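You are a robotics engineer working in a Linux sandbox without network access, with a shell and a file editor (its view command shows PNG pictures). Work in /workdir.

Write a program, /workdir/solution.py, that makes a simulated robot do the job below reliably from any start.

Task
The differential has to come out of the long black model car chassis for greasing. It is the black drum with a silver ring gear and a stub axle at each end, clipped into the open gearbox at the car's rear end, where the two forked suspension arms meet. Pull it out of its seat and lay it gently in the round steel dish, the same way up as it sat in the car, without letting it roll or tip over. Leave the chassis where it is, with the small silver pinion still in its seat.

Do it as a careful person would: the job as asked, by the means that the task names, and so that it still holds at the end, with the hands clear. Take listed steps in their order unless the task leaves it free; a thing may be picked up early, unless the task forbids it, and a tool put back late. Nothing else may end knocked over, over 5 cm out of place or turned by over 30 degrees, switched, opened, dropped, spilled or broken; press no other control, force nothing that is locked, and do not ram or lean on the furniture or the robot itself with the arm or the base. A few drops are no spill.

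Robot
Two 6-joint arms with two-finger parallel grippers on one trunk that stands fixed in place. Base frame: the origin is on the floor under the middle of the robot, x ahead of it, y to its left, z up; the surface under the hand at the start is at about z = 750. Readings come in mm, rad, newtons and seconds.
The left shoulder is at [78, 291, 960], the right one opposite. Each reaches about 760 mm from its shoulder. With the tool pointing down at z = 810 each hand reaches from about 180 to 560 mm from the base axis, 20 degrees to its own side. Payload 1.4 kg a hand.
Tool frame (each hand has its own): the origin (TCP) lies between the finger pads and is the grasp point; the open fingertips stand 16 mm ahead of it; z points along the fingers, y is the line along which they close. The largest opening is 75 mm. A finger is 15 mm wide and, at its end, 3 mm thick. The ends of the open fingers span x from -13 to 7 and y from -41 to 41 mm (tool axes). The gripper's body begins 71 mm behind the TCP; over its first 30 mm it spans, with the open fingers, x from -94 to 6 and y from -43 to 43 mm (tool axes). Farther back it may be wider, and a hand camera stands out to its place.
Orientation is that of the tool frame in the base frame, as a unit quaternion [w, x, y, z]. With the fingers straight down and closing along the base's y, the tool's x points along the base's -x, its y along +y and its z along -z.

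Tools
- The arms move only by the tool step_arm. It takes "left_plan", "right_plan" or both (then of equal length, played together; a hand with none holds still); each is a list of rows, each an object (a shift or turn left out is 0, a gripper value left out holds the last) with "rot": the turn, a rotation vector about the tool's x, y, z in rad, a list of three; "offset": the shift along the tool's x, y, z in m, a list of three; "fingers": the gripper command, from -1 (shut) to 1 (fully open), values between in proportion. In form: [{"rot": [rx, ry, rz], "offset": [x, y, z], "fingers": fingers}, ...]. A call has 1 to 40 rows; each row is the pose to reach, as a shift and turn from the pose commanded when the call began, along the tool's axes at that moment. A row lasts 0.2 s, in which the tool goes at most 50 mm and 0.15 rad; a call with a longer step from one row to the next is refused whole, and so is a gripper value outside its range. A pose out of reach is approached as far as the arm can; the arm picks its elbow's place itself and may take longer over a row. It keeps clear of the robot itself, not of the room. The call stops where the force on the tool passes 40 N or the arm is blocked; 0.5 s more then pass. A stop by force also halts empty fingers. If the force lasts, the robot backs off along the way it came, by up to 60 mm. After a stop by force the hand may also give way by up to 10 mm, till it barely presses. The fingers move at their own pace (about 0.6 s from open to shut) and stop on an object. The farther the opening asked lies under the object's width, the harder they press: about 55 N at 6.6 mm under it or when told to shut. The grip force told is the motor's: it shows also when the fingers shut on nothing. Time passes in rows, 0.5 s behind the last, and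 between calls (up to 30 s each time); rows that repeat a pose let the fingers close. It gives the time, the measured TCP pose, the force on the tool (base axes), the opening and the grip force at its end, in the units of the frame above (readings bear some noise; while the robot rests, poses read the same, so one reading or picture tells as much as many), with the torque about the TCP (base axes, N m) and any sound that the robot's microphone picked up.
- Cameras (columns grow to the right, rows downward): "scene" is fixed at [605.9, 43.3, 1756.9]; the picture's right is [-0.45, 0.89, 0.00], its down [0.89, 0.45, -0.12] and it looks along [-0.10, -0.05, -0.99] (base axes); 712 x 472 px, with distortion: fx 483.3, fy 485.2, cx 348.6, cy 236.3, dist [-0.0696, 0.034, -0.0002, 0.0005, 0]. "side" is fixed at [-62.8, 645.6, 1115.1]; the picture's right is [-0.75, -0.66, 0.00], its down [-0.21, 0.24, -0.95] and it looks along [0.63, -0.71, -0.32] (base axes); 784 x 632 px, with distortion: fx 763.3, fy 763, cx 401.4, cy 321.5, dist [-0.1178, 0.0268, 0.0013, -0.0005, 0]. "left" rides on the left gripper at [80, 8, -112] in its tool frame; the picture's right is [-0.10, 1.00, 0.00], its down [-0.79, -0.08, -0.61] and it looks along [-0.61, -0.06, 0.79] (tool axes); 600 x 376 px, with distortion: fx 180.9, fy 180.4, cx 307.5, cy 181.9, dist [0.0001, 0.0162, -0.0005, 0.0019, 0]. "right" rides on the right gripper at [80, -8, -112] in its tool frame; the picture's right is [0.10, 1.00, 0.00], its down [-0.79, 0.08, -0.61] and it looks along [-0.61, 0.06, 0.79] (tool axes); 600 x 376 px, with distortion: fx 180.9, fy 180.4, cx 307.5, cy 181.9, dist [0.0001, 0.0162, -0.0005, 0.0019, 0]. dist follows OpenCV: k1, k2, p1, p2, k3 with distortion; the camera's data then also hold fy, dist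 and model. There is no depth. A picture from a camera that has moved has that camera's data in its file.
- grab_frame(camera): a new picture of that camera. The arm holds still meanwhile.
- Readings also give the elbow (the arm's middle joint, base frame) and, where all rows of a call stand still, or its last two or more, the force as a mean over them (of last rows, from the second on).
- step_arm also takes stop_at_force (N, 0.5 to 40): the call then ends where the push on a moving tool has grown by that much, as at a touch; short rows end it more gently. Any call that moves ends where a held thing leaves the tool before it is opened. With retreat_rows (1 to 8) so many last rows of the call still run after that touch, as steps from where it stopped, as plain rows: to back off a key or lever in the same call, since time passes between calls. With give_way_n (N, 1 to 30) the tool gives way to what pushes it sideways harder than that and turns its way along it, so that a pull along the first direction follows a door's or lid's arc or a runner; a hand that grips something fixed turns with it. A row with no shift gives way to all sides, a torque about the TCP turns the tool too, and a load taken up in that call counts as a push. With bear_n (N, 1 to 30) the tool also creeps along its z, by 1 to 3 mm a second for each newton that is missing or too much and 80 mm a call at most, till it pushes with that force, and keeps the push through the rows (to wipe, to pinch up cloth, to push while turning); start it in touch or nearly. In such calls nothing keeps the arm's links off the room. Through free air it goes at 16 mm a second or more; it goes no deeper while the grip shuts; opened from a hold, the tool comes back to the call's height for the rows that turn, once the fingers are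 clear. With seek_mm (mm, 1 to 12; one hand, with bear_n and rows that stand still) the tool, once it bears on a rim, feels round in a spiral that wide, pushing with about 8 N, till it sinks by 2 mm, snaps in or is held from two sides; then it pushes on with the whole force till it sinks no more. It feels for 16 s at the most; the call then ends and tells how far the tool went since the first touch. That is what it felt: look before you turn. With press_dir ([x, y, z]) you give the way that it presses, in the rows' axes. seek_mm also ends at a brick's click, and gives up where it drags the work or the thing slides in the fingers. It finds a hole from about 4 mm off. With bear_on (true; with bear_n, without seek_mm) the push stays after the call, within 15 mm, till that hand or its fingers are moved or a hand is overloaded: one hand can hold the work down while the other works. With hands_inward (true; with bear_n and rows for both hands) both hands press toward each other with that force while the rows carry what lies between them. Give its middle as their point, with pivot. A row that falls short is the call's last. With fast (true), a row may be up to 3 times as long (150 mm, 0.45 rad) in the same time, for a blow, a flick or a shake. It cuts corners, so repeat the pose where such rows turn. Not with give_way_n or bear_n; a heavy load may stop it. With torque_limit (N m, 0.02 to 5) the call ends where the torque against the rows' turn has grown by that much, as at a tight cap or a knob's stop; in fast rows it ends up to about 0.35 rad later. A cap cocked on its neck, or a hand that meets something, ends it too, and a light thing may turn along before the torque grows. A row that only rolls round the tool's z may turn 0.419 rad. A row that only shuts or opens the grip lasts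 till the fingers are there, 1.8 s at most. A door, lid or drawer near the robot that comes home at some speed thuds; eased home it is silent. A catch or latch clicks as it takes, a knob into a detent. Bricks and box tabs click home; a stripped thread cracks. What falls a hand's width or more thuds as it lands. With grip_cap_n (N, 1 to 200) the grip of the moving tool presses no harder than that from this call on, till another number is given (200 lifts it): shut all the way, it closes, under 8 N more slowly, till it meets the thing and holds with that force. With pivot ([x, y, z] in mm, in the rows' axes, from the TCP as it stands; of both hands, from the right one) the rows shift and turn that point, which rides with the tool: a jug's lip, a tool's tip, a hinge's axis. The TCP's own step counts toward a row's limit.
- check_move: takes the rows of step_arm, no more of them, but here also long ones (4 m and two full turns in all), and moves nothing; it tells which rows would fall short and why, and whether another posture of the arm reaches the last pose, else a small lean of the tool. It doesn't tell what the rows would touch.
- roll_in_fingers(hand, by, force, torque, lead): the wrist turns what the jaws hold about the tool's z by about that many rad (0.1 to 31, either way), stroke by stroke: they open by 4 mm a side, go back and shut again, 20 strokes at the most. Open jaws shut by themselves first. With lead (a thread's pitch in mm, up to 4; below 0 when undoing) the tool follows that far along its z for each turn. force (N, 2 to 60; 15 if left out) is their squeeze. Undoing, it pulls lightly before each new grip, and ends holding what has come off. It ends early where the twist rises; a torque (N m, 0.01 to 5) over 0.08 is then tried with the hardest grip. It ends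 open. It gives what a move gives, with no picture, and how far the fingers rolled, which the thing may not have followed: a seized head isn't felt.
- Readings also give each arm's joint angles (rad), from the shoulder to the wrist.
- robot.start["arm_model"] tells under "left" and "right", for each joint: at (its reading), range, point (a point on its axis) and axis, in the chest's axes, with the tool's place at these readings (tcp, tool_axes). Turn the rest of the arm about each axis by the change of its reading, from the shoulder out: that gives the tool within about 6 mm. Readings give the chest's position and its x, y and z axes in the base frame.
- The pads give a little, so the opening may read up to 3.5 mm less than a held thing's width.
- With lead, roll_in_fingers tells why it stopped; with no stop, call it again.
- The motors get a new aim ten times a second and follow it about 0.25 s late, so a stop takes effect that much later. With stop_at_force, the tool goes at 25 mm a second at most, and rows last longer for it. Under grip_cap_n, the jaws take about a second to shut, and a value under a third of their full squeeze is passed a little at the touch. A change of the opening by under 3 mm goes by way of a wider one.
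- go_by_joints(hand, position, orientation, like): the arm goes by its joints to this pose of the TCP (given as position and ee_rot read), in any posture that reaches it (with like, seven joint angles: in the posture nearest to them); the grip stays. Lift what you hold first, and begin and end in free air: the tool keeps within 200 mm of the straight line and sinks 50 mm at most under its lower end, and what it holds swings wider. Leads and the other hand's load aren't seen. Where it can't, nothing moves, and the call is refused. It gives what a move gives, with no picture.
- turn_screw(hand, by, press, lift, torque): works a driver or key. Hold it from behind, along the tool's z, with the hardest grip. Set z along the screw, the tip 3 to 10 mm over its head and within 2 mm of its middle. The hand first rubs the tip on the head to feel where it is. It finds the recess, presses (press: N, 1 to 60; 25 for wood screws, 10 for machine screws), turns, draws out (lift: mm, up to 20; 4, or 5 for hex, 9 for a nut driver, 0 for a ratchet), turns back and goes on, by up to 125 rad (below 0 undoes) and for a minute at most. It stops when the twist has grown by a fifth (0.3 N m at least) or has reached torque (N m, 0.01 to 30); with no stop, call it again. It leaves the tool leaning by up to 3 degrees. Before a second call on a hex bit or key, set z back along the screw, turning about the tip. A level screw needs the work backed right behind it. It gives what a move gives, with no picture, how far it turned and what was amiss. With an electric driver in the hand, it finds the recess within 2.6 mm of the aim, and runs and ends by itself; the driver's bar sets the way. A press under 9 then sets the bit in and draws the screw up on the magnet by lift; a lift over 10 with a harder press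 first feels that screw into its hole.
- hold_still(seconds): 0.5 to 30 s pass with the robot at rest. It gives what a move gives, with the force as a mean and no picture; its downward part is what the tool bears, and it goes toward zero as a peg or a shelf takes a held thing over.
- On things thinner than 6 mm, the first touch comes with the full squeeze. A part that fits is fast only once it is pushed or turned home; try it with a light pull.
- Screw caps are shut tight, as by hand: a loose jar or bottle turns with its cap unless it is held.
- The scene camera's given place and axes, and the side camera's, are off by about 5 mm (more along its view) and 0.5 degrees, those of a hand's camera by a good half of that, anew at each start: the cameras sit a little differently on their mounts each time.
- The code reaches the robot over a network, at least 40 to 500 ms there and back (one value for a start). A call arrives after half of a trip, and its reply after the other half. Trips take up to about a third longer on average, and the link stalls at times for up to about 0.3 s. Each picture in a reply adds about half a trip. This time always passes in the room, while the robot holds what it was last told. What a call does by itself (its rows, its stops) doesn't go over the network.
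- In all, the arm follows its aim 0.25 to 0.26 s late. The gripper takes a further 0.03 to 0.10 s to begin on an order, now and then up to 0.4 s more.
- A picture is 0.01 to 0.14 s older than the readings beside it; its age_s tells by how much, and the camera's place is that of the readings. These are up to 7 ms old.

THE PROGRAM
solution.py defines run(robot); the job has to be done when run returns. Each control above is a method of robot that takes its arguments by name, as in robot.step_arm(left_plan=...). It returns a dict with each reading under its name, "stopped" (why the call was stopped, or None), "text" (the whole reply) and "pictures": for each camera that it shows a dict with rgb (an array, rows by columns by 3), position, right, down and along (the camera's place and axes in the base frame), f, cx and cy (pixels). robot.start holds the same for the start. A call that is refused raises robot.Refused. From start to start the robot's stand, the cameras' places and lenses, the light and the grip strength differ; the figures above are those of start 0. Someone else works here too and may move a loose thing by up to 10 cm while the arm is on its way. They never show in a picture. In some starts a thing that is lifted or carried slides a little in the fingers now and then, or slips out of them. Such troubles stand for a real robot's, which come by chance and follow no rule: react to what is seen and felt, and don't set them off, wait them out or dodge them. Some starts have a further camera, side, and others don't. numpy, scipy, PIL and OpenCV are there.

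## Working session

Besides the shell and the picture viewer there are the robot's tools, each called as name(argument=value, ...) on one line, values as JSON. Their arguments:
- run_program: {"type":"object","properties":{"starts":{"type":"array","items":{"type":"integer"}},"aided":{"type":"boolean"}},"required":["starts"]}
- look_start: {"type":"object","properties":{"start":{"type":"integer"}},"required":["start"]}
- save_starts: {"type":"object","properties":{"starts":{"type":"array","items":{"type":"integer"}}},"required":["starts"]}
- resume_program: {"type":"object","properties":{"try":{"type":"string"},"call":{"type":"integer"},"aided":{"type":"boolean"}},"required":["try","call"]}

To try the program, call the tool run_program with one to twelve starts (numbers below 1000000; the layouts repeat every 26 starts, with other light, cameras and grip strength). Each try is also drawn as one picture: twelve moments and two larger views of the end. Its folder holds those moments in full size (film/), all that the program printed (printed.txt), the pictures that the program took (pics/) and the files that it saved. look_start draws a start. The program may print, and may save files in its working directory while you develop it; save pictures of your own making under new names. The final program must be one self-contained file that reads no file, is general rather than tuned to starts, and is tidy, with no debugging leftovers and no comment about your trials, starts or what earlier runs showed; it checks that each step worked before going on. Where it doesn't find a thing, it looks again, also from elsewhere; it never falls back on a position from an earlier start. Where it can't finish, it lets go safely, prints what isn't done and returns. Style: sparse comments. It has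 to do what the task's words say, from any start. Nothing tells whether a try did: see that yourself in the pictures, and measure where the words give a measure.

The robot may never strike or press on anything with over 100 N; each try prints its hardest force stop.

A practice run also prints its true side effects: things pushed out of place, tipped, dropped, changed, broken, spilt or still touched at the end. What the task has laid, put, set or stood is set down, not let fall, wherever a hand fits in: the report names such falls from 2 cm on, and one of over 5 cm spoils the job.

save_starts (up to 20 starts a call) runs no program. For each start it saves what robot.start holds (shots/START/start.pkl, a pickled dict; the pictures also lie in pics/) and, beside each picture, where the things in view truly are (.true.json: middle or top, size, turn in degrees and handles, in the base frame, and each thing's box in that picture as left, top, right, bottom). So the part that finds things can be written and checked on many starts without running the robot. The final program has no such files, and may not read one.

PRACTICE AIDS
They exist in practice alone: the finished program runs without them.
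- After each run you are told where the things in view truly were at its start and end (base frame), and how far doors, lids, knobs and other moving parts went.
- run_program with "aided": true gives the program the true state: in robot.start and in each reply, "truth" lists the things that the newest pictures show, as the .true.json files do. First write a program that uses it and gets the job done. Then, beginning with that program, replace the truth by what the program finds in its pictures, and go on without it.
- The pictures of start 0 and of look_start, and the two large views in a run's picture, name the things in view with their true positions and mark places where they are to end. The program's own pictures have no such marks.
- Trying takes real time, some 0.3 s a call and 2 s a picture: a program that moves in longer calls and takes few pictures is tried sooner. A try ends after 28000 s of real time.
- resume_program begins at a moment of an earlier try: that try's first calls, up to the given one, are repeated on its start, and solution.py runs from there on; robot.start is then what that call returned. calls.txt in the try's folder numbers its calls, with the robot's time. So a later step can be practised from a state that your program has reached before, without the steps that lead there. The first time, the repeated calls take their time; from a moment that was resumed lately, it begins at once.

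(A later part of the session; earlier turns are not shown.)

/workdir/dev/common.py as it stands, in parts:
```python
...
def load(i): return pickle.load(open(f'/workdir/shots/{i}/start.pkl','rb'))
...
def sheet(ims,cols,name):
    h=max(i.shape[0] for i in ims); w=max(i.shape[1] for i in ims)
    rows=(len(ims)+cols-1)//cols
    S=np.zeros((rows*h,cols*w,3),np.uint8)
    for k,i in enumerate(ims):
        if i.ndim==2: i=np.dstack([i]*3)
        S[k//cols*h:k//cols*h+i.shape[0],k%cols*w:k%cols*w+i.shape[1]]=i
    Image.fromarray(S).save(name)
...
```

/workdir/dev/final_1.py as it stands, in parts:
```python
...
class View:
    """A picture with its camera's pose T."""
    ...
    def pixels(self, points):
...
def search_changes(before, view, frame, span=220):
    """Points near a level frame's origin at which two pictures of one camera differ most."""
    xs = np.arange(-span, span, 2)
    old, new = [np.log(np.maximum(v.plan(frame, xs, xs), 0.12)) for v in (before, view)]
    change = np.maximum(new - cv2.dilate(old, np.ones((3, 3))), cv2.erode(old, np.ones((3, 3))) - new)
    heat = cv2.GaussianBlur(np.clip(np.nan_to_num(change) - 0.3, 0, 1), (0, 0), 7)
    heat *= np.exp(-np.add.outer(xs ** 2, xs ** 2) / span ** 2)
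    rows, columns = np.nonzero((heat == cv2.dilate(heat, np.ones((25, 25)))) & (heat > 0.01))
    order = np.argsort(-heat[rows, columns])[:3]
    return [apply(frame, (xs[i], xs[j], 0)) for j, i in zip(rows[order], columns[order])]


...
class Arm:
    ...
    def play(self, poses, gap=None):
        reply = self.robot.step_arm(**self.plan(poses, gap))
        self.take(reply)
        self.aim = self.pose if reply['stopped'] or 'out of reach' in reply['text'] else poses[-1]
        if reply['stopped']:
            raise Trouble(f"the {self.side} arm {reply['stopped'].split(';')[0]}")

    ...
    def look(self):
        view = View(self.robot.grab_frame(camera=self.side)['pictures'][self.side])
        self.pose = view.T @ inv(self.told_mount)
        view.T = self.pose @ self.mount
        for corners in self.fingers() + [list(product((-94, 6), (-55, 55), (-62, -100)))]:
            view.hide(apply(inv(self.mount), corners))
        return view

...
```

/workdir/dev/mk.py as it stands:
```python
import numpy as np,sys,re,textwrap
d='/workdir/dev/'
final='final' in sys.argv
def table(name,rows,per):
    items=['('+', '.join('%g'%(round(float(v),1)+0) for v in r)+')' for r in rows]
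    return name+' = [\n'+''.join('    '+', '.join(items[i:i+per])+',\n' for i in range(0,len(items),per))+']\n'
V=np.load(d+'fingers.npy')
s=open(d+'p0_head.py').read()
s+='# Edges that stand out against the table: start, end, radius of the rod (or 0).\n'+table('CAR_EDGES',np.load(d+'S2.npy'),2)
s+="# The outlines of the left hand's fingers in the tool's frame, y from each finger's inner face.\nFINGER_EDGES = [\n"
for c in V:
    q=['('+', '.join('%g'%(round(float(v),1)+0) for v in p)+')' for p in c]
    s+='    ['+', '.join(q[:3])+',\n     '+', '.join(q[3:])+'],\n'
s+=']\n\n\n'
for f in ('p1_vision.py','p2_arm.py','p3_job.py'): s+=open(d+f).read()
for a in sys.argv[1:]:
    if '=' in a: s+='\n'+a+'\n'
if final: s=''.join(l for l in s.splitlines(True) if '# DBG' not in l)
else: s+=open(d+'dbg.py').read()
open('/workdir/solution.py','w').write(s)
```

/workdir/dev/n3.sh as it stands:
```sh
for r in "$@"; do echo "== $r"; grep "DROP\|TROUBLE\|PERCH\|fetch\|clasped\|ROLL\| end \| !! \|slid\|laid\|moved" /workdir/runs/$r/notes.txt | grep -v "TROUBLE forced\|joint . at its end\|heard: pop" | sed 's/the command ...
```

resume_program(try="048_start215", call=422, aided=true)

```text
start 215: the program ran to its end; ended at 944 s after 250 calls; force stops 0; side effects: none; picture: runs/051_start215/film.png
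truly, at the start (base frame, mm): model car chassis middle [592.0, 20.0, 766.0], turned -90.0 degrees; steel parts dish middle [280.0, 200.0, 760.0], turned -90.0 degrees; right suspension arm middle [402.0, -29.0, 779.0], turned to -0.0 degrees (shut 0.0, open 22.0); differential middle [406.0, 22.0, 782.0], turned -90.0 degrees; crown gear middle [406.0, 25.0, 782.0], turned to -0.0 degrees (shut 0.0, open 360.0); pinion shaft middle [431.0, 21.0, 782.0], turned to -0.0 degrees (shut 0.0, open 360.0); pinion in its bearings middle [432.0, 21.0, 782.0], turned -90.0 degrees; drive shaft middle [478.0, -340.0, 753.0], turned -94.0 degrees; left suspension arm middle [403.0, 67.0, 777.0], turned to -0.0 degrees (shut 0.0, open 22.0); steel washer middle [277.0, 226.0, 755.0], turned -50.0 degrees; steel washer middle [298.0, 222.0, 755.0], turned -90.0 degrees; drive shaft middle [500.0, -340.0, 753.0], turned -84.0 degrees; wheel nut middle [415.0, -415.0, 780.0], turned -70.0 degrees; hub carrier middle [418.0, -414.0, 766.0], turned -70.0 degrees; model rear wing middle [590.0, -350.0, 781.0], turned -6.0 degrees; wheel nut middle [415.0, -460.0, 780.0], turned -120.0 degrees
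truly, at the end (base frame, mm): model car chassis middle [592.0, 20.0, 766.0], turned -90.0 degrees; steel parts dish middle [276.0, 196.0, 760.0], turned -90.0 degrees; steel washer middle [275.0, 223.0, 755.0], turned -50.0 degrees; steel washer middle [296.0, 219.0, 755.0], turned -90.0 degrees; crown gear middle [280.0, 194.0, 769.0], turned to 10.6 degrees (shut 0.0, open 360.0); differential middle [278.0, 193.0, 768.0], turned -148.0 degrees; small screwdriver middle [486.0, 364.0, 758.0], turned 7.0 degrees; 3 mm silver hex key middle [462.0, 409.0, 751.0], turned -10.0 degrees; right suspension arm middle [402.0, -29.0, 779.0], turned to -0.0 degrees (shut 0.0, open 22.0); drive shaft middle [478.0, -340.0, 753.0], turned -94.0 degrees; hub carrier middle [418.0, -414.0, 766.0], turned -70.0 degrees; drive shaft middle [500.0, -340.0, 753.0], turned -84.0 degrees; pinion shaft middle [431.0, 21.0, 782.0], turned to 0.1 degrees (shut 0.0, open 360.0); pinion in its bearings middle [432.0, 21.0, 782.0], turned -90.0 degrees; white cap middle [560.0, 311.0, 758.0], turned 39.0 degrees; left suspension arm middle [403.0, 67.0, 777.0], turned to -0.0 degrees (shut 0.0, open 22.0)
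truly, parts that move: right suspension arm turns from 0 (shut) to 22 (open) degrees: -0 at the start, -0 to -0 on the way, -0 at the end; crown gear turns from 0 (shut) to 360 (open) degrees: -0 at the start, -0 to 10.6 on the way, 10.6 at the end; pinion shaft turns from 0 (shut) to 360 (open) degrees: -0 at the start, -0 to 0.2 on the way, 0.1 at the end; left suspension arm turns from 0 (shut) to 22 (open) degrees: -0 at the start, -0 to -0 on the way, -0 at the end; parts scale tare button slides from 0 (shut) to 2 (open) mm: -0 at the start, -0 to -0 on the way, -0 at the end
Trying again, as the left arm stopped in row 15 (left hand): the held thing left the tool.
Trying again, as the left arm stopped in row 1 (left hand): the held thing left the tool.
Trying again, as the left arm stopped in row 3 (left hand): the held thing left the tool.
The differential lies in the dish.
```

```bash
cd /workdir; bash dev/n3.sh 051_start215
```

```text
== 051_start215
617.3 fetch 0 [-3, 11, -5, -2, -2] [54. 34. -8.] 
635.3 clasped 9.2 TRUE [336 230 764] yaw 7 rise 16 roll -16
635.3 slide [22.  5.] 8.48 18.36 TRUE [336 230 764] yaw 7 rise 16 roll -16
637.9 slid TRUE [349 236 764] yaw 7 rise 16 roll -12
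683.2 ROLL 2.01 True TRUE [373 286 764] yaw -3 rise 16 roll 0
699.2 clasped 61.5 TRUE [374 285 764] yaw -3 rise 17 roll 0
707.7 !! [] stopped in row 15 held thing left the tool;  
707.7 TROUBLE row 15 held thing left the tool TRUE [305 220 777] yaw -40 rise 38 roll 0
723.7 fetch 0 [7, 16, 7, 14, 8] [28. 24.  7.] 
745.1 clasped 10.2 TRUE [305 220 777] yaw -39 rise 38 roll -3
749.3 !! [] stopped in row 1 held thing left the tool;  
749.3 TROUBLE row 1 held thing left the tool TRUE [294 229 778] yaw -4 rise 40 roll -57
764.7 fetch 0 [-1, 16, -2, 13, 6] [19. 34.  6.] 
783.3 clasped 10.5 TRUE [292 229 778] yaw -4 rise 40 roll -62
832.7 ROLL -94.15 False TRUE [369 293 764] yaw -2 rise 17 roll -45
848.3 clasped 61.2 TRUE [368 292 764] yaw -2 rise 16 roll -46
852.5 !! [] stopped in row 3 held thing left the tool;  
852.5 TROUBLE row 3 held thing left the tool TRUE [373 275 764] yaw -17 rise 16 roll 0
884.8 ROLL -0.25 True TRUE [373 275 764] yaw -17 rise 16 roll 0
900.3 clasped 61.2 TRUE [372 273 764] yaw -18 rise 16 roll 0
908.8 moved 2.53 
928.8 laid [9.1, -0.1, -0.2, 2.3, 3.1, 0.3] TRUE [280 193 769] yaw -58 rise 10 roll 1
943.8 end (np.float64(0.0), np.True_) TRUE [278 193 768] yaw -58 rise 16 roll 0
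```

```bash
cd /workdir/dev; python3 mk.py "RESUME=('048_start215',315,265)"
```

```text
(no output)
```

resume_program(try="048_start215", call=549, aided=true)

```text
start 215: the program ran to its end; ended at 1012 s after 180 calls; force stops 0; side effects: differential tipped; parts dish was pushed out of place; picture: runs/052_start215/film.png
truly, at the start (base frame, mm): model car chassis middle [592.0, 20.0, 766.0], turned -90.0 degrees; steel parts dish middle [280.0, 200.0, 760.0], turned -90.0 degrees; right suspension arm middle [402.0, -29.0, 779.0], turned to -0.0 degrees (shut 0.0, open 22.0); differential middle [406.0, 22.0, 782.0], turned -90.0 degrees; crown gear middle [406.0, 25.0, 782.0], turned to -0.0 degrees (shut 0.0, open 360.0); pinion shaft middle [431.0, 21.0, 782.0], turned to -0.0 degrees (shut 0.0, open 360.0); pinion in its bearings middle [432.0, 21.0, 782.0], turned -90.0 degrees; drive shaft middle [478.0, -340.0, 753.0], turned -94.0 degrees; left suspension arm middle [403.0, 67.0, 777.0], turned to -0.0 degrees (shut 0.0, open 22.0); steel washer middle [277.0, 226.0, 755.0], turned -50.0 degrees; steel washer middle [298.0, 222.0, 755.0], turned -90.0 degrees; drive shaft middle [500.0, -340.0, 753.0], turned -84.0 degrees; wheel nut middle [415.0, -415.0, 780.0], turned -70.0 degrees; hub carrier middle [418.0, -414.0, 766.0], turned -70.0 degrees; model rear wing middle [590.0, -350.0, 781.0], turned -6.0 degrees; wheel nut middle [415.0, -460.0, 780.0], turned -120.0 degrees
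truly, at the end (base frame, mm): model car chassis middle [592.0, 20.0, 766.0], turned -90.0 degrees; steel parts dish middle [243.0, 237.0, 760.0], turned -155.0 degrees; differential middle [240.0, 237.0, 768.0], turned 2.0 degrees; crown gear middle [238.0, 237.0, 769.0], turned to 1.2 degrees (shut 0.0, open 360.0); steel washer middle [278.0, 240.0, 755.0], turned -107.0 degrees; steel washer middle [275.0, 227.0, 755.0], turned -138.0 degrees; small screwdriver middle [486.0, 364.0, 758.0], turned 7.0 degrees; 3 mm silver hex key middle [462.0, 409.0, 751.0], turned -10.0 degrees; right suspension arm middle [402.0, -29.0, 779.0], turned to -0.0 degrees (shut 0.0, open 22.0); drive shaft middle [478.0, -340.0, 753.0], turned -94.0 degrees; hub carrier middle [418.0, -414.0, 766.0], turned -70.0 degrees; drive shaft middle [500.0, -340.0, 753.0], turned -84.0 degrees; pinion shaft middle [431.0, 21.0, 782.0], turned to 0.1 degrees (shut 0.0, open 360.0); pinion in its bearings middle [432.0, 21.0, 782.0], turned -90.0 degrees; white cap middle [560.0, 311.0, 758.0], turned 39.0 degrees; art brush middle [515.0, 480.0, 755.0], turned 2.0 degrees
truly, parts that move: right suspension arm turns from 0 (shut) to 22 (open) degrees: -0 at the start, -0 to -0 on the way, -0 at the end; crown gear turns from 0 (shut) to 360 (open) degrees: -0 at the start, -0 to 1.2 on the way, 1.2 at the end; pinion shaft turns from 0 (shut) to 360 (open) degrees: -0 at the start, -0 to 0.1 on the way, 0.1 at the end; left suspension arm turns from 0 (shut) to 22 (open) degrees: -0 at the start, -0 to -0 on the way, -0 at the end
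Trying again, as the place to put the differential is out of reach.
The differential lies in the dish.
```

```bash
cd /workdir; r=$(ls runs | tail -1); bash dev/n3.sh $r; grep yaw runs/$r/notes.txt | grep -v TRUE
```

```text
== 052_start215
799.0 fetch 0 [17, 16, 9, -5, -4] [70. 32. -3.] 
819.5 clasped 32.2 TRUE [317 267 764] yaw -38 rise 16 roll -104
819.5 slide [22.  5.] 2.86 15.17 TRUE [317 267 764] yaw -38 rise 16 roll -104
822.1 slid TRUE [339 268 768] yaw -37 rise 16 roll -104
872.9 ROLL 98.23 False TRUE [372 293 764] yaw -1 rise 16 roll -109
891.1 clasped 61.5 TRUE [372 293 764] yaw -1 rise 16 roll -111
940.2 ROLL 2.61 True TRUE [372 289 764] yaw 6 rise 16 roll -176
957.0 clasped 61.5 TRUE [372 287 764] yaw 5 rise 16 roll -177
957.0 TROUBLE the place to put the differential is out of reach TRUE [372 287 764] yaw 5 rise 16 roll -177
978.9 moved 7.48 
999.5 laid [9.4, -0.1, -0.2, -1.7, 4.5, -0.1] TRUE [239 237 769] yaw 91 rise 12 roll 179
1011.3 end (np.float64(0.0), np.True_) TRUE [241 237 768] yaw 91 rise 16 roll 179
822.1 yaw 0 87.0 
891.1 yaw 0 48.0 
962.5 yaw 0 0.0 
970.1 yaw 90 0.0 
```

```bash
cd /workdir; cat > /tmp/c.py <<'E'
import pickle,numpy as np,cv2,runpy,sys
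S=runpy.run_path('/workdir/dev/final_1.py'); View,apply,inv=S['View'],S['apply'],np.linalg.inv
rows=[]
for run,lo,hi in (('051_start215',660,700),('052_start215',918,957)):
    L=pickle.load(open(f'runs/{run}/log.pkl','rb')); t=0; ims=[]; pic=None
    for e in L:
        if e['kind']=='step_arm': t=e['reply']['clock']
        if e['kind']=='grab_frame' and 'left' in e['reply']['pictures']: pic=e['reply']['pictures']['left']
        if e['kind']=='note' and e['a'][0]=='diff' and lo<t<hi:
            v=View(pic); T=e['T']; ray=S['unit'](T[:3,3]); ac=S['unit'](np.cross(T[:3,1],ray))
            Y,X=np.meshgrid(np.arange(-20,20,0.2),np.arange(-34,34,0.2),indexing='ij')
            P=T[:3,3]+X[...,None]*T[:3,1]+Y[...,None]*ac
            uv=v.pixels(P).astype(np.float32)
            im=cv2.remap(pic['rgb'],uv[...,0],uv[...,1],cv2.INTER_CUBIC)
            im=(255*(im/255.)**0.55).astype(np.uint8)[...,::-1].copy()
            x,_,z=inv(T)[:3,3]; cv2.putText(im,'%d %d'%(np.degrees(np.arctan2(x,z)),np.linalg.norm(T[:3,3])),(3,14),0,0.5,(0,0,255),1)
            ims.append(im)
    print(len(ims)); ims=ims[:12]
    while len(ims)<12: ims.append(0*ims[0])
    rows.append([np.hstack(ims[i:i+4]) for i in (0,4,8)])
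cv2.imwrite('/tmp/sheet.png',np.vstack([r for p in zip(*rows) for r in p]))
E
python3 /tmp/c.py
```

```text
11
11
```

View /tmp/sheet.png

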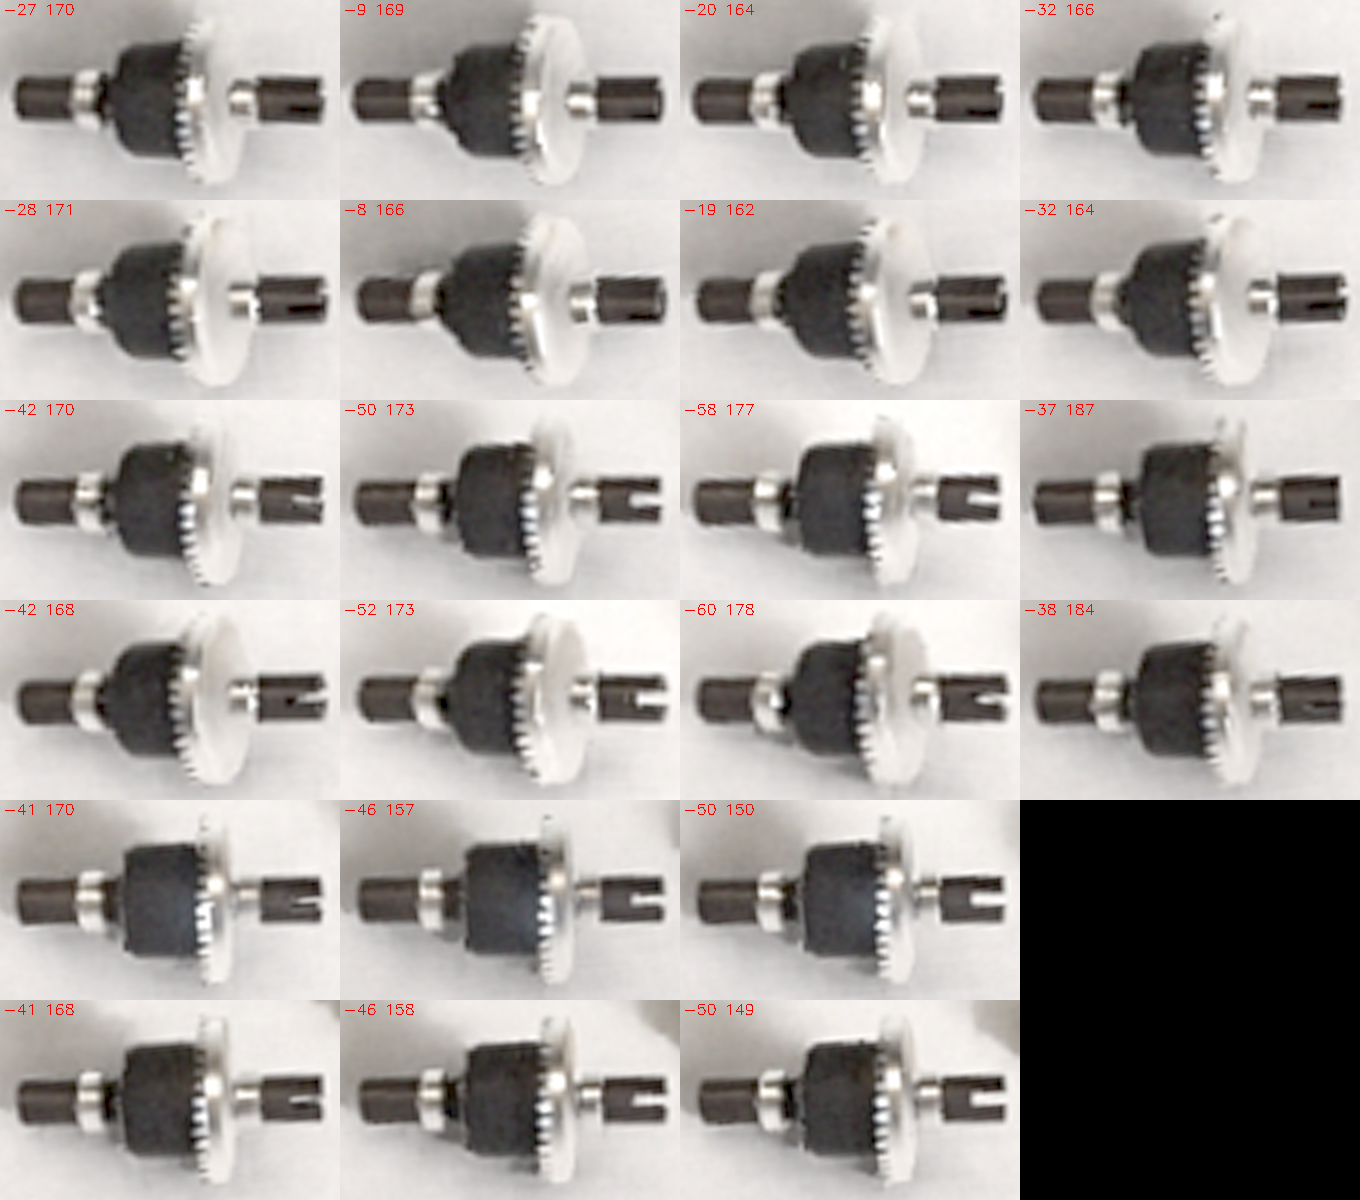

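```bash
cd /workdir/dev; for f in p0_head p1_vision p2_arm p3_job; do cp $f.py ${f}_h.py; done; python3 mk.py "DROPS=[170,185,195,205,215,225,240]"
```

```text
(no output)
```

run_program(starts=[130,134,135,136,137,138,139,140], aided=true)

```text
start 130: the program ran to its end; ended at 442 s after 294 calls; force stops 0; side effects: none; picture: runs/053_start130/film.png
truly, at the start (base frame, mm): model car chassis middle [642.0, 70.0, 766.0], turned -90.0 degrees; steel parts dish middle [330.0, 250.0, 760.0], turned -90.0 degrees; steel washer middle [348.0, 272.0, 755.0], turned -90.0 degrees; steel washer middle [327.0, 276.0, 755.0], turned -50.0 degrees; small screwdriver middle [536.0, 414.0, 758.0], turned 7.0 degrees; left suspension arm middle [453.0, 117.0, 777.0], turned to -0.0 degrees (shut 0.0, open 22.0); 3 mm silver hex key middle [512.0, 459.0, 751.0], turned -10.0 degrees; crown gear middle [456.0, 75.0, 782.0], turned to -0.0 degrees (shut 0.0, open 360.0); right suspension arm middle [452.0, 21.0, 779.0], turned to -0.0 degrees (shut 0.0, open 22.0); differential middle [456.0, 72.0, 782.0], turned -90.0 degrees; pinion shaft middle [481.0, 71.0, 782.0], turned to -0.0 degrees (shut 0.0, open 360.0); pinion in its bearings middle [482.0, 71.0, 782.0], turned -90.0 degrees; white cap middle [610.0, 361.0, 758.0], turned 39.0 degrees; 2 mm black hex key middle [600.0, 175.0, 751.0], turned -102.0 degrees; thread lock tube middle [629.0, 338.0, 756.0], turned 39.0 degrees; cocktail stick middle [673.0, 342.0, 751.0], turned -18.0 degrees
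truly, at the end (base frame, mm): model car chassis middle [641.0, 70.0, 766.0], turned -90.0 degrees; steel parts dish middle [330.0, 250.0, 760.0], turned -90.0 degrees; steel washer middle [327.0, 276.0, 755.0], turned -50.0 degrees; crown gear middle [336.0, 253.0, 769.0], turned to 5.2 degrees (shut 0.0, open 360.0); differential middle [336.0, 250.0, 768.0], turned -90.0 degrees; steel washer middle [348.0, 272.0, 755.0], turned -90.0 degrees; small screwdriver middle [536.0, 414.0, 758.0], turned 7.0 degrees; 3 mm silver hex key middle [512.0, 459.0, 751.0], turned -10.0 degrees; hub carrier middle [468.0, -364.0, 766.0], turned -70.0 degrees; left suspension arm middle [451.0, 117.0, 777.0], turned to -0.0 degrees (shut 0.0, open 22.0); drive shaft middle [528.0, -290.0, 753.0], turned -94.0 degrees; right suspension arm middle [450.0, 22.0, 779.0], turned to -0.0 degrees (shut 0.0, open 22.0); hub carrier middle [467.0, -412.0, 766.0], turned -120.0 degrees; drive shaft middle [550.0, -290.0, 753.0], turned -84.0 degrees; pinion shaft middle [480.0, 71.0, 782.0], turned to 12.7 degrees (shut 0.0, open 360.0); pinion in its bearings middle [481.0, 71.0, 782.0], turned -90.0 degrees
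truly, parts that move: left suspension arm turns from 0 (shut) to 22 (open) degrees: -0 at the start, -0 to -0 on the way, -0 at the end; crown gear turns from 0 (shut) to 360 (open) degrees: -0 at the start, -0.9 to 6.2 on the way, 5.2 at the end; right suspension arm turns from 0 (shut) to 22 (open) degrees: -0 at the start, -0 to -0 on the way, -0 at the end; pinion shaft turns from 0 (shut) to 360 (open) degrees: -0 at the start, -0 to 12.7 on the way, 12.7 at the end
Trying again, as the left arm forced drop.
Trying again, as the left arm stopped in row 1 (left hand): the held thing left the tool.
Trying again, as the left arm stopped in row 1 (left hand): the held thing left the tool.
The differential lies in the dish.

start 134: the program ran to its end; ended at 763 s after 621 calls; force stops 0; side effects: differential tipped; picture: runs/053_start134/film.png
truly, at the start (base frame, mm): model car chassis middle [592.0, 20.0, 766.0], turned -90.0 degrees; steel parts dish middle [280.0, 200.0, 760.0], turned -90.0 degrees; left suspension arm middle [403.0, 67.0, 777.0], turned to -0.0 degrees (shut 0.0, open 22.0); steel washer middle [298.0, 222.0, 755.0], turned -90.0 degrees; crown gear middle [406.0, 25.0, 782.0], turned to -0.0 degrees (shut 0.0, open 360.0); differential middle [406.0, 22.0, 782.0], turned -90.0 degrees; steel washer middle [277.0, 226.0, 755.0], turned -50.0 degrees; pinion shaft middle [431.0, 21.0, 782.0], turned to -0.0 degrees (shut 0.0, open 360.0); pinion in its bearings middle [432.0, 21.0, 782.0], turned -90.0 degrees; right suspension arm middle [402.0, -29.0, 779.0], turned to -0.0 degrees (shut 0.0, open 22.0); 2 mm black hex key middle [550.0, 125.0, 751.0], turned -102.0 degrees; small screwdriver middle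 [486.0, 364.0, 758.0], turned 7.0 degrees; white cap middle [560.0, 311.0, 758.0], turned 39.0 degrees; thread lock tube middle [579.0, 288.0, 756.0], turned 39.0 degrees; drive shaft middle [478.0, -340.0, 753.0], turned -94.0 degrees; 3 mm silver hex key middle [462.0, 409.0, 751.0], turned -10.0 degrees
truly, at the end (base frame, mm): model car chassis middle [600.0, 7.0, 766.0], turned -92.0 degrees; steel parts dish middle [280.0, 200.0, 760.0], turned -90.0 degrees; steel washer middle [277.0, 226.0, 755.0], turned -50.0 degrees; steel washer middle [298.0, 222.0, 755.0], turned -90.0 degrees; crown gear middle [288.0, 196.0, 769.0], turned to -3.5 degrees (shut 0.0, open 360.0); differential middle [286.0, 195.0, 768.0], turned -150.0 degrees; small screwdriver middle [486.0, 364.0, 758.0], turned 7.0 degrees; 3 mm silver hex key middle [462.0, 409.0, 751.0], turned -10.0 degrees; right suspension arm middle [408.0, -35.0, 779.0], turned to -0.0 degrees (shut 0.0, open 22.0); drive shaft middle [478.0, -340.0, 753.0], turned -94.0 degrees; hub carrier middle [418.0, -414.0, 766.0], turned -70.0 degrees; pinion shaft middle [439.0, 14.0, 782.0], turned to 7.4 degrees (shut 0.0, open 360.0); pinion in its bearings middle [440.0, 14.0, 782.0], turned -92.0 degrees; drive shaft middle [500.0, -340.0, 753.0], turned -84.0 degrees; white cap middle [560.0, 311.0, 758.0], turned 39.0 degrees; left suspension arm middle [413.0, 61.0, 777.0], turned to -0.0 degrees (shut 0.0, open 22.0)
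truly, parts that move: left suspension arm turns from 0 (shut) to 22 (open) degrees: -0 at the start, -0 to -0 on the way, -0 at the end; crown gear turns from 0 (shut) to 360 (open) degrees: -0 at the start, -3.5 to 5.3 on the way, -3.5 at the end; pinion shaft turns from 0 (shut) to 360 (open) degrees: -0 at the start, -0 to 7.4 on the way, 7.4 at the end; right suspension arm turns from 0 (shut) to 22 (open) degrees: -0 at the start, -0 to -0 on the way, -0 at the end
Trying again, as the differential has not come out.
Trying again, as the left arm forced drop.
Trying again, as something is in the way of the left hand.
Trying again, as the left arm stopped in row 11 (left hand): the held thing left the tool.
The differential lies in the dish.

start 135: the program ran to its end; ended at 396 s after 247 calls; force stops 0; side effects: none; picture: runs/053_start135/film.png
truly, at the start (base frame, mm): model car chassis middle [642.0, 20.0, 766.0], turned -90.0 degrees; steel parts dish middle [330.0, 200.0, 760.0], turned -90.0 degrees; steel washer middle [348.0, 222.0, 755.0], turned -90.0 degrees; steel washer middle [327.0, 226.0, 755.0], turned -50.0 degrees; left suspension arm middle [453.0, 67.0, 777.0], turned to -0.0 degrees (shut 0.0, open 22.0); crown gear middle [456.0, 25.0, 782.0], turned to -0.0 degrees (shut 0.0, open 360.0); differential middle [456.0, 22.0, 782.0], turned -90.0 degrees; pinion shaft middle [481.0, 21.0, 782.0], turned to -0.0 degrees (shut 0.0, open 360.0); pinion in its bearings middle [482.0, 21.0, 782.0], turned -90.0 degrees; right suspension arm middle [452.0, -29.0, 779.0], turned to -0.0 degrees (shut 0.0, open 22.0); small screwdriver middle [536.0, 364.0, 758.0], turned 7.0 degrees; 2 mm black hex key middle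 [600.0, 125.0, 751.0], turned -102.0 degrees; 3 mm silver hex key middle [512.0, 409.0, 751.0], turned -10.0 degrees; white cap middle [610.0, 311.0, 758.0], turned 39.0 degrees; thread lock tube middle [629.0, 288.0, 756.0], turned 39.0 degrees; cocktail stick middle [673.0, 292.0, 751.0], turned -18.0 degrees
truly, at the end (base frame, mm): model car chassis middle [642.0, 19.0, 766.0], turned -90.0 degrees; steel parts dish middle [330.0, 200.0, 760.0], turned -90.0 degrees; steel washer middle [327.0, 227.0, 755.0], turned -50.0 degrees; crown gear middle [334.0, 203.0, 769.0], turned to 1.2 degrees (shut 0.0, open 360.0); steel washer middle [348.0, 223.0, 755.0], turned -90.0 degrees; differential middle [334.0, 200.0, 768.0], turned -87.0 degrees; small screwdriver middle [536.0, 364.0, 758.0], turned 7.0 degrees; 3 mm silver hex key middle [512.0, 409.0, 751.0], turned -10.0 degrees; right suspension arm middle [452.0, -29.0, 779.0], turned to -0.0 degrees (shut 0.0, open 22.0); wheel nut middle [465.0, -415.0, 780.0], turned -70.0 degrees; hub carrier middle [468.0, -414.0, 766.0], turned -70.0 degrees; drive shaft middle [528.0, -340.0, 753.0], turned -94.0 degrees; pinion shaft middle [481.0, 20.0, 782.0], turned to -0.6 degrees (shut 0.0, open 360.0); pinion in its bearings middle [482.0, 20.0, 782.0], turned -90.0 degrees; left suspension arm middle [453.0, 66.0, 777.0], turned to -0.0 degrees (shut 0.0, open 22.0); drive shaft middle [550.0, -340.0, 753.0], turned -84.0 degrees
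truly, parts that move: left suspension arm turns from 0 (shut) to 22 (open) degrees: -0 at the start, -0 to -0 on the way, -0 at the end; crown gear turns from 0 (shut) to 360 (open) degrees: -0 at the start, -0.3 to 1.2 on the way, 1.2 at the end; pinion shaft turns from 0 (shut) to 360 (open) degrees: -0 at the start, -0.6 to -0 on the way, -0.6 at the end; right suspension arm turns from 0 (shut) to 22 (open) degrees: -0 at the start, -0 to -0 on the way, -0 at the end; parts scale tare button slides from 0 (shut) to 2 (open) mm: -0 at the start, -0 to -0 on the way, -0 at the end
Trying again, as the left arm forced drop.
The differential lies in the dish.

start 136: the program ran to its end; ended at 469 s after 315 calls; force stops 0; side effects: none; picture: runs/053_start136/film.png
truly, at the start (base frame, mm): model car chassis middle [642.0, 70.0, 766.0], turned -90.0 degrees; steel parts dish middle [330.0, 250.0, 760.0], turned -90.0 degrees; steel washer middle [348.0, 272.0, 755.0], turned -90.0 degrees; steel washer middle [327.0, 276.0, 755.0], turned -50.0 degrees; left suspension arm middle [453.0, 117.0, 777.0], turned to -0.0 degrees (shut 0.0, open 22.0); crown gear middle [456.0, 75.0, 782.0], turned to -0.0 degrees (shut 0.0, open 360.0); differential middle [456.0, 72.0, 782.0], turned -90.0 degrees; right suspension arm middle [452.0, 21.0, 779.0], turned to -0.0 degrees (shut 0.0, open 22.0); pinion shaft middle [481.0, 71.0, 782.0], turned to -0.0 degrees (shut 0.0, open 360.0); pinion in its bearings middle [482.0, 71.0, 782.0], turned -90.0 degrees; small screwdriver middle [536.0, 414.0, 758.0], turned 7.0 degrees; 2 mm black hex key middle [600.0, 175.0, 751.0], turned -102.0 degrees; 3 mm silver hex key middle [512.0, 459.0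, 751.0], turned -10.0 degrees; white cap middle [610.0, 361.0, 758.0], turned 39.0 degrees; thread lock tube middle [629.0, 338.0, 756.0], turned 39.0 degrees; cocktail stick middle [673.0, 342.0, 751.0], turned -18.0 degrees
truly, at the end (base frame, mm): model car chassis middle [639.0, 70.0, 766.0], turned -87.0 degrees; steel parts dish middle [330.0, 250.0, 760.0], turned -90.0 degrees; steel washer middle [327.0, 276.0, 755.0], turned -50.0 degrees; crown gear middle [335.0, 252.0, 769.0], turned to 1.6 degrees (shut 0.0, open 360.0); differential middle [335.0, 249.0, 768.0], turned -90.0 degrees; steel washer middle [348.0, 272.0, 755.0], turned -90.0 degrees; small screwdriver middle [536.0, 414.0, 758.0], turned 7.0 degrees; 3 mm silver hex key middle [512.0, 459.0, 751.0], turned -10.0 degrees; hub carrier middle [468.0, -364.0, 766.0], turned -70.0 degrees; left suspension arm middle [448.0, 109.0, 777.0], turned to -0.0 degrees (shut 0.0, open 22.0); right suspension arm middle [451.0, 13.0, 779.0], turned to -0.0 degrees (shut 0.0, open 22.0); drive shaft middle [528.0, -290.0, 753.0], turned -94.0 degrees; hub carrier middle [467.0, -412.0, 766.0], turned -120.0 degrees; drive shaft middle [550.0, -290.0, 753.0], turned -84.0 degrees; pinion shaft middle [478.0, 64.0, 782.0], turned to 12.7 degrees (shut 0.0, open 360.0); pinion in its bearings middle [479.0, 64.0, 782.0], turned -87.0 degrees
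truly, parts that move: left suspension arm turns from 0 (shut) to 22 (open) degrees: -0 at the start, -0 to -0 on the way, -0 at the end; crown gear turns from 0 (shut) to 360 (open) degrees: -0 at the start, -2.6 to 1.6 on the way, 1.6 at the end; right suspension arm turns from 0 (shut) to 22 (open) degrees: -0 at the start, -0 to -0 on the way, -0 at the end; pinion shaft turns from 0 (shut) to 360 (open) degrees: -0 at the start, -0.1 to 12.7 on the way, 12.7 at the end
Trying again, as the differential has not come out.
Trying again, as the left arm forced drop.
Trying again, as the left arm stopped in row 8 (left hand): the held thing left the tool.
The differential lies in the dish.

start 137: the program ran to its end; ended at 877 s after 519 calls; force stops 0; side effects: differential tipped; picture: runs/053_start137/film.png
truly, at the start (base frame, mm): model car chassis middle [592.0, 20.0, 766.0], turned -90.0 degrees; steel parts dish middle [280.0, 200.0, 760.0], turned -90.0 degrees; right suspension arm middle [402.0, -29.0, 779.0], turned to -0.0 degrees (shut 0.0, open 22.0); left suspension arm middle [403.0, 67.0, 777.0], turned to -0.0 degrees (shut 0.0, open 22.0); steel washer middle [298.0, 222.0, 755.0], turned -90.0 degrees; crown gear middle [406.0, 25.0, 782.0], turned to -0.0 degrees (shut 0.0, open 360.0); differential middle [406.0, 22.0, 782.0], turned -90.0 degrees; steel washer middle [277.0, 226.0, 755.0], turned -50.0 degrees; pinion shaft middle [431.0, 21.0, 782.0], turned to -0.0 degrees (shut 0.0, open 360.0); pinion in its bearings middle [432.0, 21.0, 782.0], turned -90.0 degrees; drive shaft middle [478.0, -340.0, 753.0], turned -94.0 degrees; drive shaft middle [500.0, -340.0, 753.0], turned -84.0 degrees; wheel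 nut middle [415.0, -415.0, 780.0], turned -70.0 degrees; hub carrier middle [418.0, -414.0, 766.0], turned -70.0 degrees; model rear wing middle [590.0, -350.0, 781.0], turned -6.0 degrees; wheel nut middle [415.0, -460.0, 780.0], turned -120.0 degrees
truly, at the end (base frame, mm): model car chassis middle [592.0, 20.0, 766.0], turned -90.0 degrees; steel parts dish middle [279.0, 202.0, 760.0], turned -90.0 degrees; steel washer middle [276.0, 227.0, 755.0], turned -50.0 degrees; steel washer middle [297.0, 223.0, 755.0], turned -90.0 degrees; crown gear middle [333.0, 176.0, 778.0], turned to 1.6 degrees (shut 0.0, open 360.0); differential middle [335.0, 175.0, 776.0], turned -26.0 degrees; small screwdriver middle [486.0, 364.0, 758.0], turned 7.0 degrees; 3 mm silver hex key middle [462.0, 409.0, 751.0], turned -10.0 degrees; right suspension arm middle [401.0, -28.0, 779.0], turned to -0.0 degrees (shut 0.0, open 22.0); drive shaft middle [478.0, -340.0, 753.0], turned -94.0 degrees; hub carrier middle [418.0, -414.0, 766.0], turned -70.0 degrees; drive shaft middle [500.0, -340.0, 753.0], turned -84.0 degrees; pinion shaft middle [431.0, 21.0, 782.0], turned to 3.2 degrees (shut 0.0, open 360.0); pinion in its bearings middle [432.0, 21.0, 782.0], turned -90.0 degrees; white cap middle [560.0, 311.0, 758.0], turned 39.0 degrees; art brush middle [515.0, 480.0, 755.0], turned 2.0 degrees
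truly, parts that move: right suspension arm turns from 0 (shut) to 22 (open) degrees: -0 at the start, -0 to -0 on the way, -0 at the end; left suspension arm turns from 0 (shut) to 22 (open) degrees: -0 at the start, -0 to -0 on the way, -0 at the end; crown gear turns from 0 (shut) to 360 (open) degrees: -0 at the start, -0.9 to 1.8 on the way, 1.6 at the end; pinion shaft turns from 0 (shut) to 360 (open) degrees: -0 at the start, -0 to 3.2 on the way, 3.2 at the end; parts scale tare button slides from 0 (shut) to 2 (open) mm: -0 at the start, -0 to -0 on the way, -0 at the end
Trying again, as the left arm forced drop.
Trying again, as the left arm stopped in row 12 (left hand): the held thing left the tool.
Trying again, as the left camera has lost the differential.
Trying again, as the differential is not to be found.
Trying again, as the differential is not to be found.
Trying again, as the differential is not to be found.
Trying again, as the differential is not to be found.
Trying again, as the differential is not to be found.
Trying again, as the differential is not to be found.
Trying again, as the differential is not to be found.
Trying again, as the differential is not to be found.
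Trying again, as the differential is not to be found.
Not done: the differential is not laid in the dish, as the differential is not to be found.

start 138: the program ran to its end; ended at 654 s after 425 calls; force stops 0; side effects: none; picture: runs/053_start138/film.png
truly, at the start (base frame, mm): model car chassis middle [642.0, 20.0, 766.0], turned -90.0 degrees; steel parts dish middle [330.0, 200.0, 760.0], turned -90.0 degrees; steel washer middle [327.0, 226.0, 755.0], turned -50.0 degrees; steel washer middle [348.0, 222.0, 755.0], turned -90.0 degrees; left suspension arm middle [453.0, 67.0, 777.0], turned to -0.0 degrees (shut 0.0, open 22.0); crown gear middle [456.0, 25.0, 782.0], turned to -0.0 degrees (shut 0.0, open 360.0); differential middle [456.0, 22.0, 782.0], turned -90.0 degrees; pinion shaft middle [481.0, 21.0, 782.0], turned to -0.0 degrees (shut 0.0, open 360.0); pinion in its bearings middle [482.0, 21.0, 782.0], turned -90.0 degrees; right suspension arm middle [452.0, -28.0, 779.0], turned to -0.0 degrees (shut 0.0, open 22.0); 2 mm black hex key middle [600.0, 125.0, 751.0], turned -102.0 degrees; small screwdriver middle [535.0, 364.0, 758.0], turned 7.0 degrees; 3 mm silver hex key middle [512.0, 409.0, 751.0], turned -10.0 degrees; white cap middle [610.0, 311.0, 758.0], turned 39.0 degrees; thread lock tube middle [629.0, 288.0, 756.0], turned 39.0 degrees; drive cup middle [704.0, 182.0, 756.0], turned 47.0 degrees
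truly, at the end (base frame, mm): model car chassis middle [641.0, 20.0, 766.0], turned -89.0 degrees; steel parts dish middle [330.0, 200.0, 760.0], turned -90.0 degrees; steel washer middle [326.0, 226.0, 755.0], turned -50.0 degrees; steel washer middle [348.0, 222.0, 755.0], turned -90.0 degrees; crown gear middle [338.0, 198.0, 769.0], turned to 26.2 degrees (shut 0.0, open 360.0); differential middle [337.0, 196.0, 768.0], turned -121.0 degrees; small screwdriver middle [535.0, 364.0, 758.0], turned 7.0 degrees; 3 mm silver hex key middle [512.0, 409.0, 751.0], turned -10.0 degrees; right suspension arm middle [451.0, -31.0, 779.0], turned to -0.0 degrees (shut 0.0, open 22.0); hub carrier middle [468.0, -414.0, 766.0], turned -70.0 degrees; drive shaft middle [528.0, -340.0, 753.0], turned -94.0 degrees; pinion shaft middle [480.0, 19.0, 782.0], turned to 6.2 degrees (shut 0.0, open 360.0); pinion in its bearings middle [481.0, 19.0, 782.0], turned -89.0 degrees; left suspension arm middle [451.0, 65.0, 777.0], turned to -0.0 degrees (shut 0.0, open 22.0); drive shaft middle [550.0, -340.0, 753.0], turned -84.0 degrees; white cap middle [610.0, 311.0, 758.0], turned 39.0 degrees
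truly, parts that move: left suspension arm turns from 0 (shut) to 22 (open) degrees: -0 at the start, -0 to -0 on the way, -0 at the end; crown gear turns from 0 (shut) to 360 (open) degrees: -0 at the start, -4 to 27.6 on the way, 26.2 at the end; pinion shaft turns from 0 (shut) to 360 (open) degrees: -0 at the start, -0 to 6.2 on the way, 6.2 at the end; right suspension arm turns from 0 (shut) to 22 (open) degrees: -0 at the start, -0 to -0 on the way, -0 at the end; parts scale tare button slides from 0 (shut) to 2 (open) mm: -0 at the start, -0 to -0 on the way, -0 at the end
Trying again, as the left arm stopped in row 5 (left hand): the held thing left the tool.
Trying again, as the differential has not come out.
Trying again, as the left arm stopped in row 5 (left hand): the held thing left the tool.
Trying again, as the left arm forced drop.
The differential lies in the dish.

start 139: the program ran to its end; ended at 311 s after 240 calls; force stops 0; side effects: none; picture: runs/053_start139/film.png
truly, at the start (base frame, mm): model car chassis middle [642.0, 70.0, 766.0], turned -90.0 degrees; steel parts dish middle [330.0, 250.0, 760.0], turned -90.0 degrees; left suspension arm middle [453.0, 117.0, 777.0], turned to -0.0 degrees (shut 0.0, open 22.0); steel washer middle [348.0, 272.0, 755.0], turned -90.0 degrees; steel washer middle [327.0, 276.0, 755.0], turned -50.0 degrees; crown gear middle [456.0, 75.0, 782.0], turned to -0.0 degrees (shut 0.0, open 360.0); differential middle [456.0, 72.0, 782.0], turned -90.0 degrees; right suspension arm middle [452.0, 21.0, 779.0], turned to -0.0 degrees (shut 0.0, open 22.0); pinion shaft middle [481.0, 71.0, 782.0], turned to -0.0 degrees (shut 0.0, open 360.0); pinion in its bearings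 middle [482.0, 71.0, 782.0], turned -90.0 degrees; 2 mm black hex key middle [600.0, 175.0, 751.0], turned -102.0 degrees; small screwdriver middle [536.0, 414.0, 758.0], turned 7.0 degrees; drive shaft middle [528.0, -290.0, 753.0], turned -94.0 degrees; white cap middle [610.0, 361.0, 758.0], turned 39.0 degrees; 3 mm silver hex key middle [512.0, 459.0, 751.0], turned -10.0 degrees; wheel nut middle [465.0, -365.0, 780.0], turned -70.0 degrees
truly, at the end (base frame, mm): model car chassis middle [642.0, 70.0, 766.0], turned -90.0 degrees; steel parts dish middle [330.0, 251.0, 760.0], turned -89.0 degrees; crown gear middle [332.0, 254.0, 769.0], turned to 4.8 degrees (shut 0.0, open 360.0); steel washer middle [327.0, 277.0, 755.0], turned -50.0 degrees; differential middle [332.0, 252.0, 768.0], turned -88.0 degrees; steel washer middle [348.0, 273.0, 755.0], turned -90.0 degrees; small screwdriver middle [536.0, 414.0, 758.0], turned 7.0 degrees; wheel nut middle [465.0, -365.0, 780.0], turned -70.0 degrees; 3 mm silver hex key middle [512.0, 459.0, 751.0], turned -10.0 degrees; left suspension arm middle [453.0, 117.0, 777.0], turned to -0.0 degrees (shut 0.0, open 22.0); hub carrier middle [468.0, -364.0, 766.0], turned -70.0 degrees; drive shaft middle [528.0, -290.0, 753.0], turned -94.0 degrees; right suspension arm middle [452.0, 21.0, 779.0], turned to -0.0 degrees (shut 0.0, open 22.0); hub carrier middle [467.0, -412.0, 766.0], turned -120.0 degrees; drive shaft middle [550.0, -290.0, 753.0], turned -84.0 degrees; pinion shaft middle [481.0, 71.0, 782.0], turned to 0.2 degrees (shut 0.0, open 360.0)
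truly, parts that move: left suspension arm turns from 0 (shut) to 22 (open) degrees: -0 at the start, -0 to -0 on the way, -0 at the end; crown gear turns from 0 (shut) to 360 (open) degrees: -0 at the start, -0.1 to 4.8 on the way, 4.8 at the end; right suspension arm turns from 0 (shut) to 22 (open) degrees: -0 at the start, -0 to -0 on the way, -0 at the end; pinion shaft turns from 0 (shut) to 360 (open) degrees: -0 at the start, -0 to 0.2 on the way, 0.2 at the end
Trying again, as the left arm forced drop.
The differential lies in the dish.

start 140: the program ran to its end; ended at 428 s after 306 calls; force stops 0; side effects: differential tipped; picture: runs/053_start140/film.png
truly, at the start (base frame, mm): model car chassis middle [592.0, 20.0, 766.0], turned -90.0 degrees; steel parts dish middle [280.0, 200.0, 760.0], turned -90.0 degrees; right suspension arm middle [402.0, -29.0, 779.0], turned to -0.0 degrees (shut 0.0, open 22.0); steel washer middle [298.0, 222.0, 755.0], turned -90.0 degrees; steel washer middle [277.0, 226.0, 755.0], turned -50.0 degrees; left suspension arm middle [403.0, 67.0, 777.0], turned to -0.0 degrees (shut 0.0, open 22.0); differential middle [406.0, 22.0, 782.0], turned -90.0 degrees; crown gear middle [406.0, 25.0, 782.0], turned to -0.0 degrees (shut 0.0, open 360.0); pinion shaft middle [431.0, 21.0, 782.0], turned to -0.0 degrees (shut 0.0, open 360.0); pinion in its bearings middle [432.0, 21.0, 782.0], turned -90.0 degrees; drive shaft middle [478.0, -340.0, 753.0], turned -94.0 degrees; drive shaft middle [500.0, -340.0, 753.0], turned -84.0 degrees; wheel nut middle [415.0, -415.0, 780.0], turned -70.0 degrees; 2 mm black hex key middle [550.0, 125.0, 751.0], turned -102.0 degrees; hub carrier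 middle [418.0, -414.0, 766.0], turned -70.0 degrees; small screwdriver middle [486.0, 364.0, 758.0], turned 7.0 degrees
truly, at the end (base frame, mm): model car chassis middle [592.0, 20.0, 766.0], turned -90.0 degrees; steel parts dish middle [280.0, 201.0, 760.0], turned -90.0 degrees; steel washer middle [277.0, 227.0, 755.0], turned -50.0 degrees; steel washer middle [298.0, 223.0, 755.0], turned -90.0 degrees; crown gear middle [284.0, 203.0, 769.0], turned to 3.4 degrees (shut 0.0, open 360.0); differential middle [281.0, 201.0, 768.0], turned -150.0 degrees; small screwdriver middle [486.0, 364.0, 758.0], turned 7.0 degrees; 3 mm silver hex key middle [462.0, 409.0, 751.0], turned -10.0 degrees; right suspension arm middle [402.0, -28.0, 779.0], turned to -0.0 degrees (shut 0.0, open 22.0); wheel nut middle [415.0, -415.0, 780.0], turned -70.0 degrees; drive shaft middle [478.0, -340.0, 753.0], turned -94.0 degrees; pinion shaft middle [431.0, 21.0, 782.0], turned to 0.0 degrees (shut 0.0, open 360.0); pinion in its bearings middle [432.0, 21.0, 782.0], turned -90.0 degrees; hub carrier middle [418.0, -414.0, 766.0], turned -70.0 degrees; white cap middle [560.0, 311.0, 758.0], turned 39.0 degrees; drive shaft middle [500.0, -340.0, 753.0], turned -84.0 degrees
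truly, parts that move: right suspension arm turns from 0 (shut) to 22 (open) degrees: -0 at the start, -0 to -0 on the way, -0 at the end; left suspension arm turns from 0 (shut) to 22 (open) degrees: -0 at the start, -0 to -0 on the way, -0 at the end; crown gear turns from 0 (shut) to 360 (open) degrees: -0 at the start, -0 to 3.4 on the way, 3.4 at the end; pinion shaft turns from 0 (shut) to 360 (open) degrees: -0 at the start, -0 to 0.1 on the way, 0 at the end
Trying again, as the left arm forced drop.
The differential lies in the dish.
```

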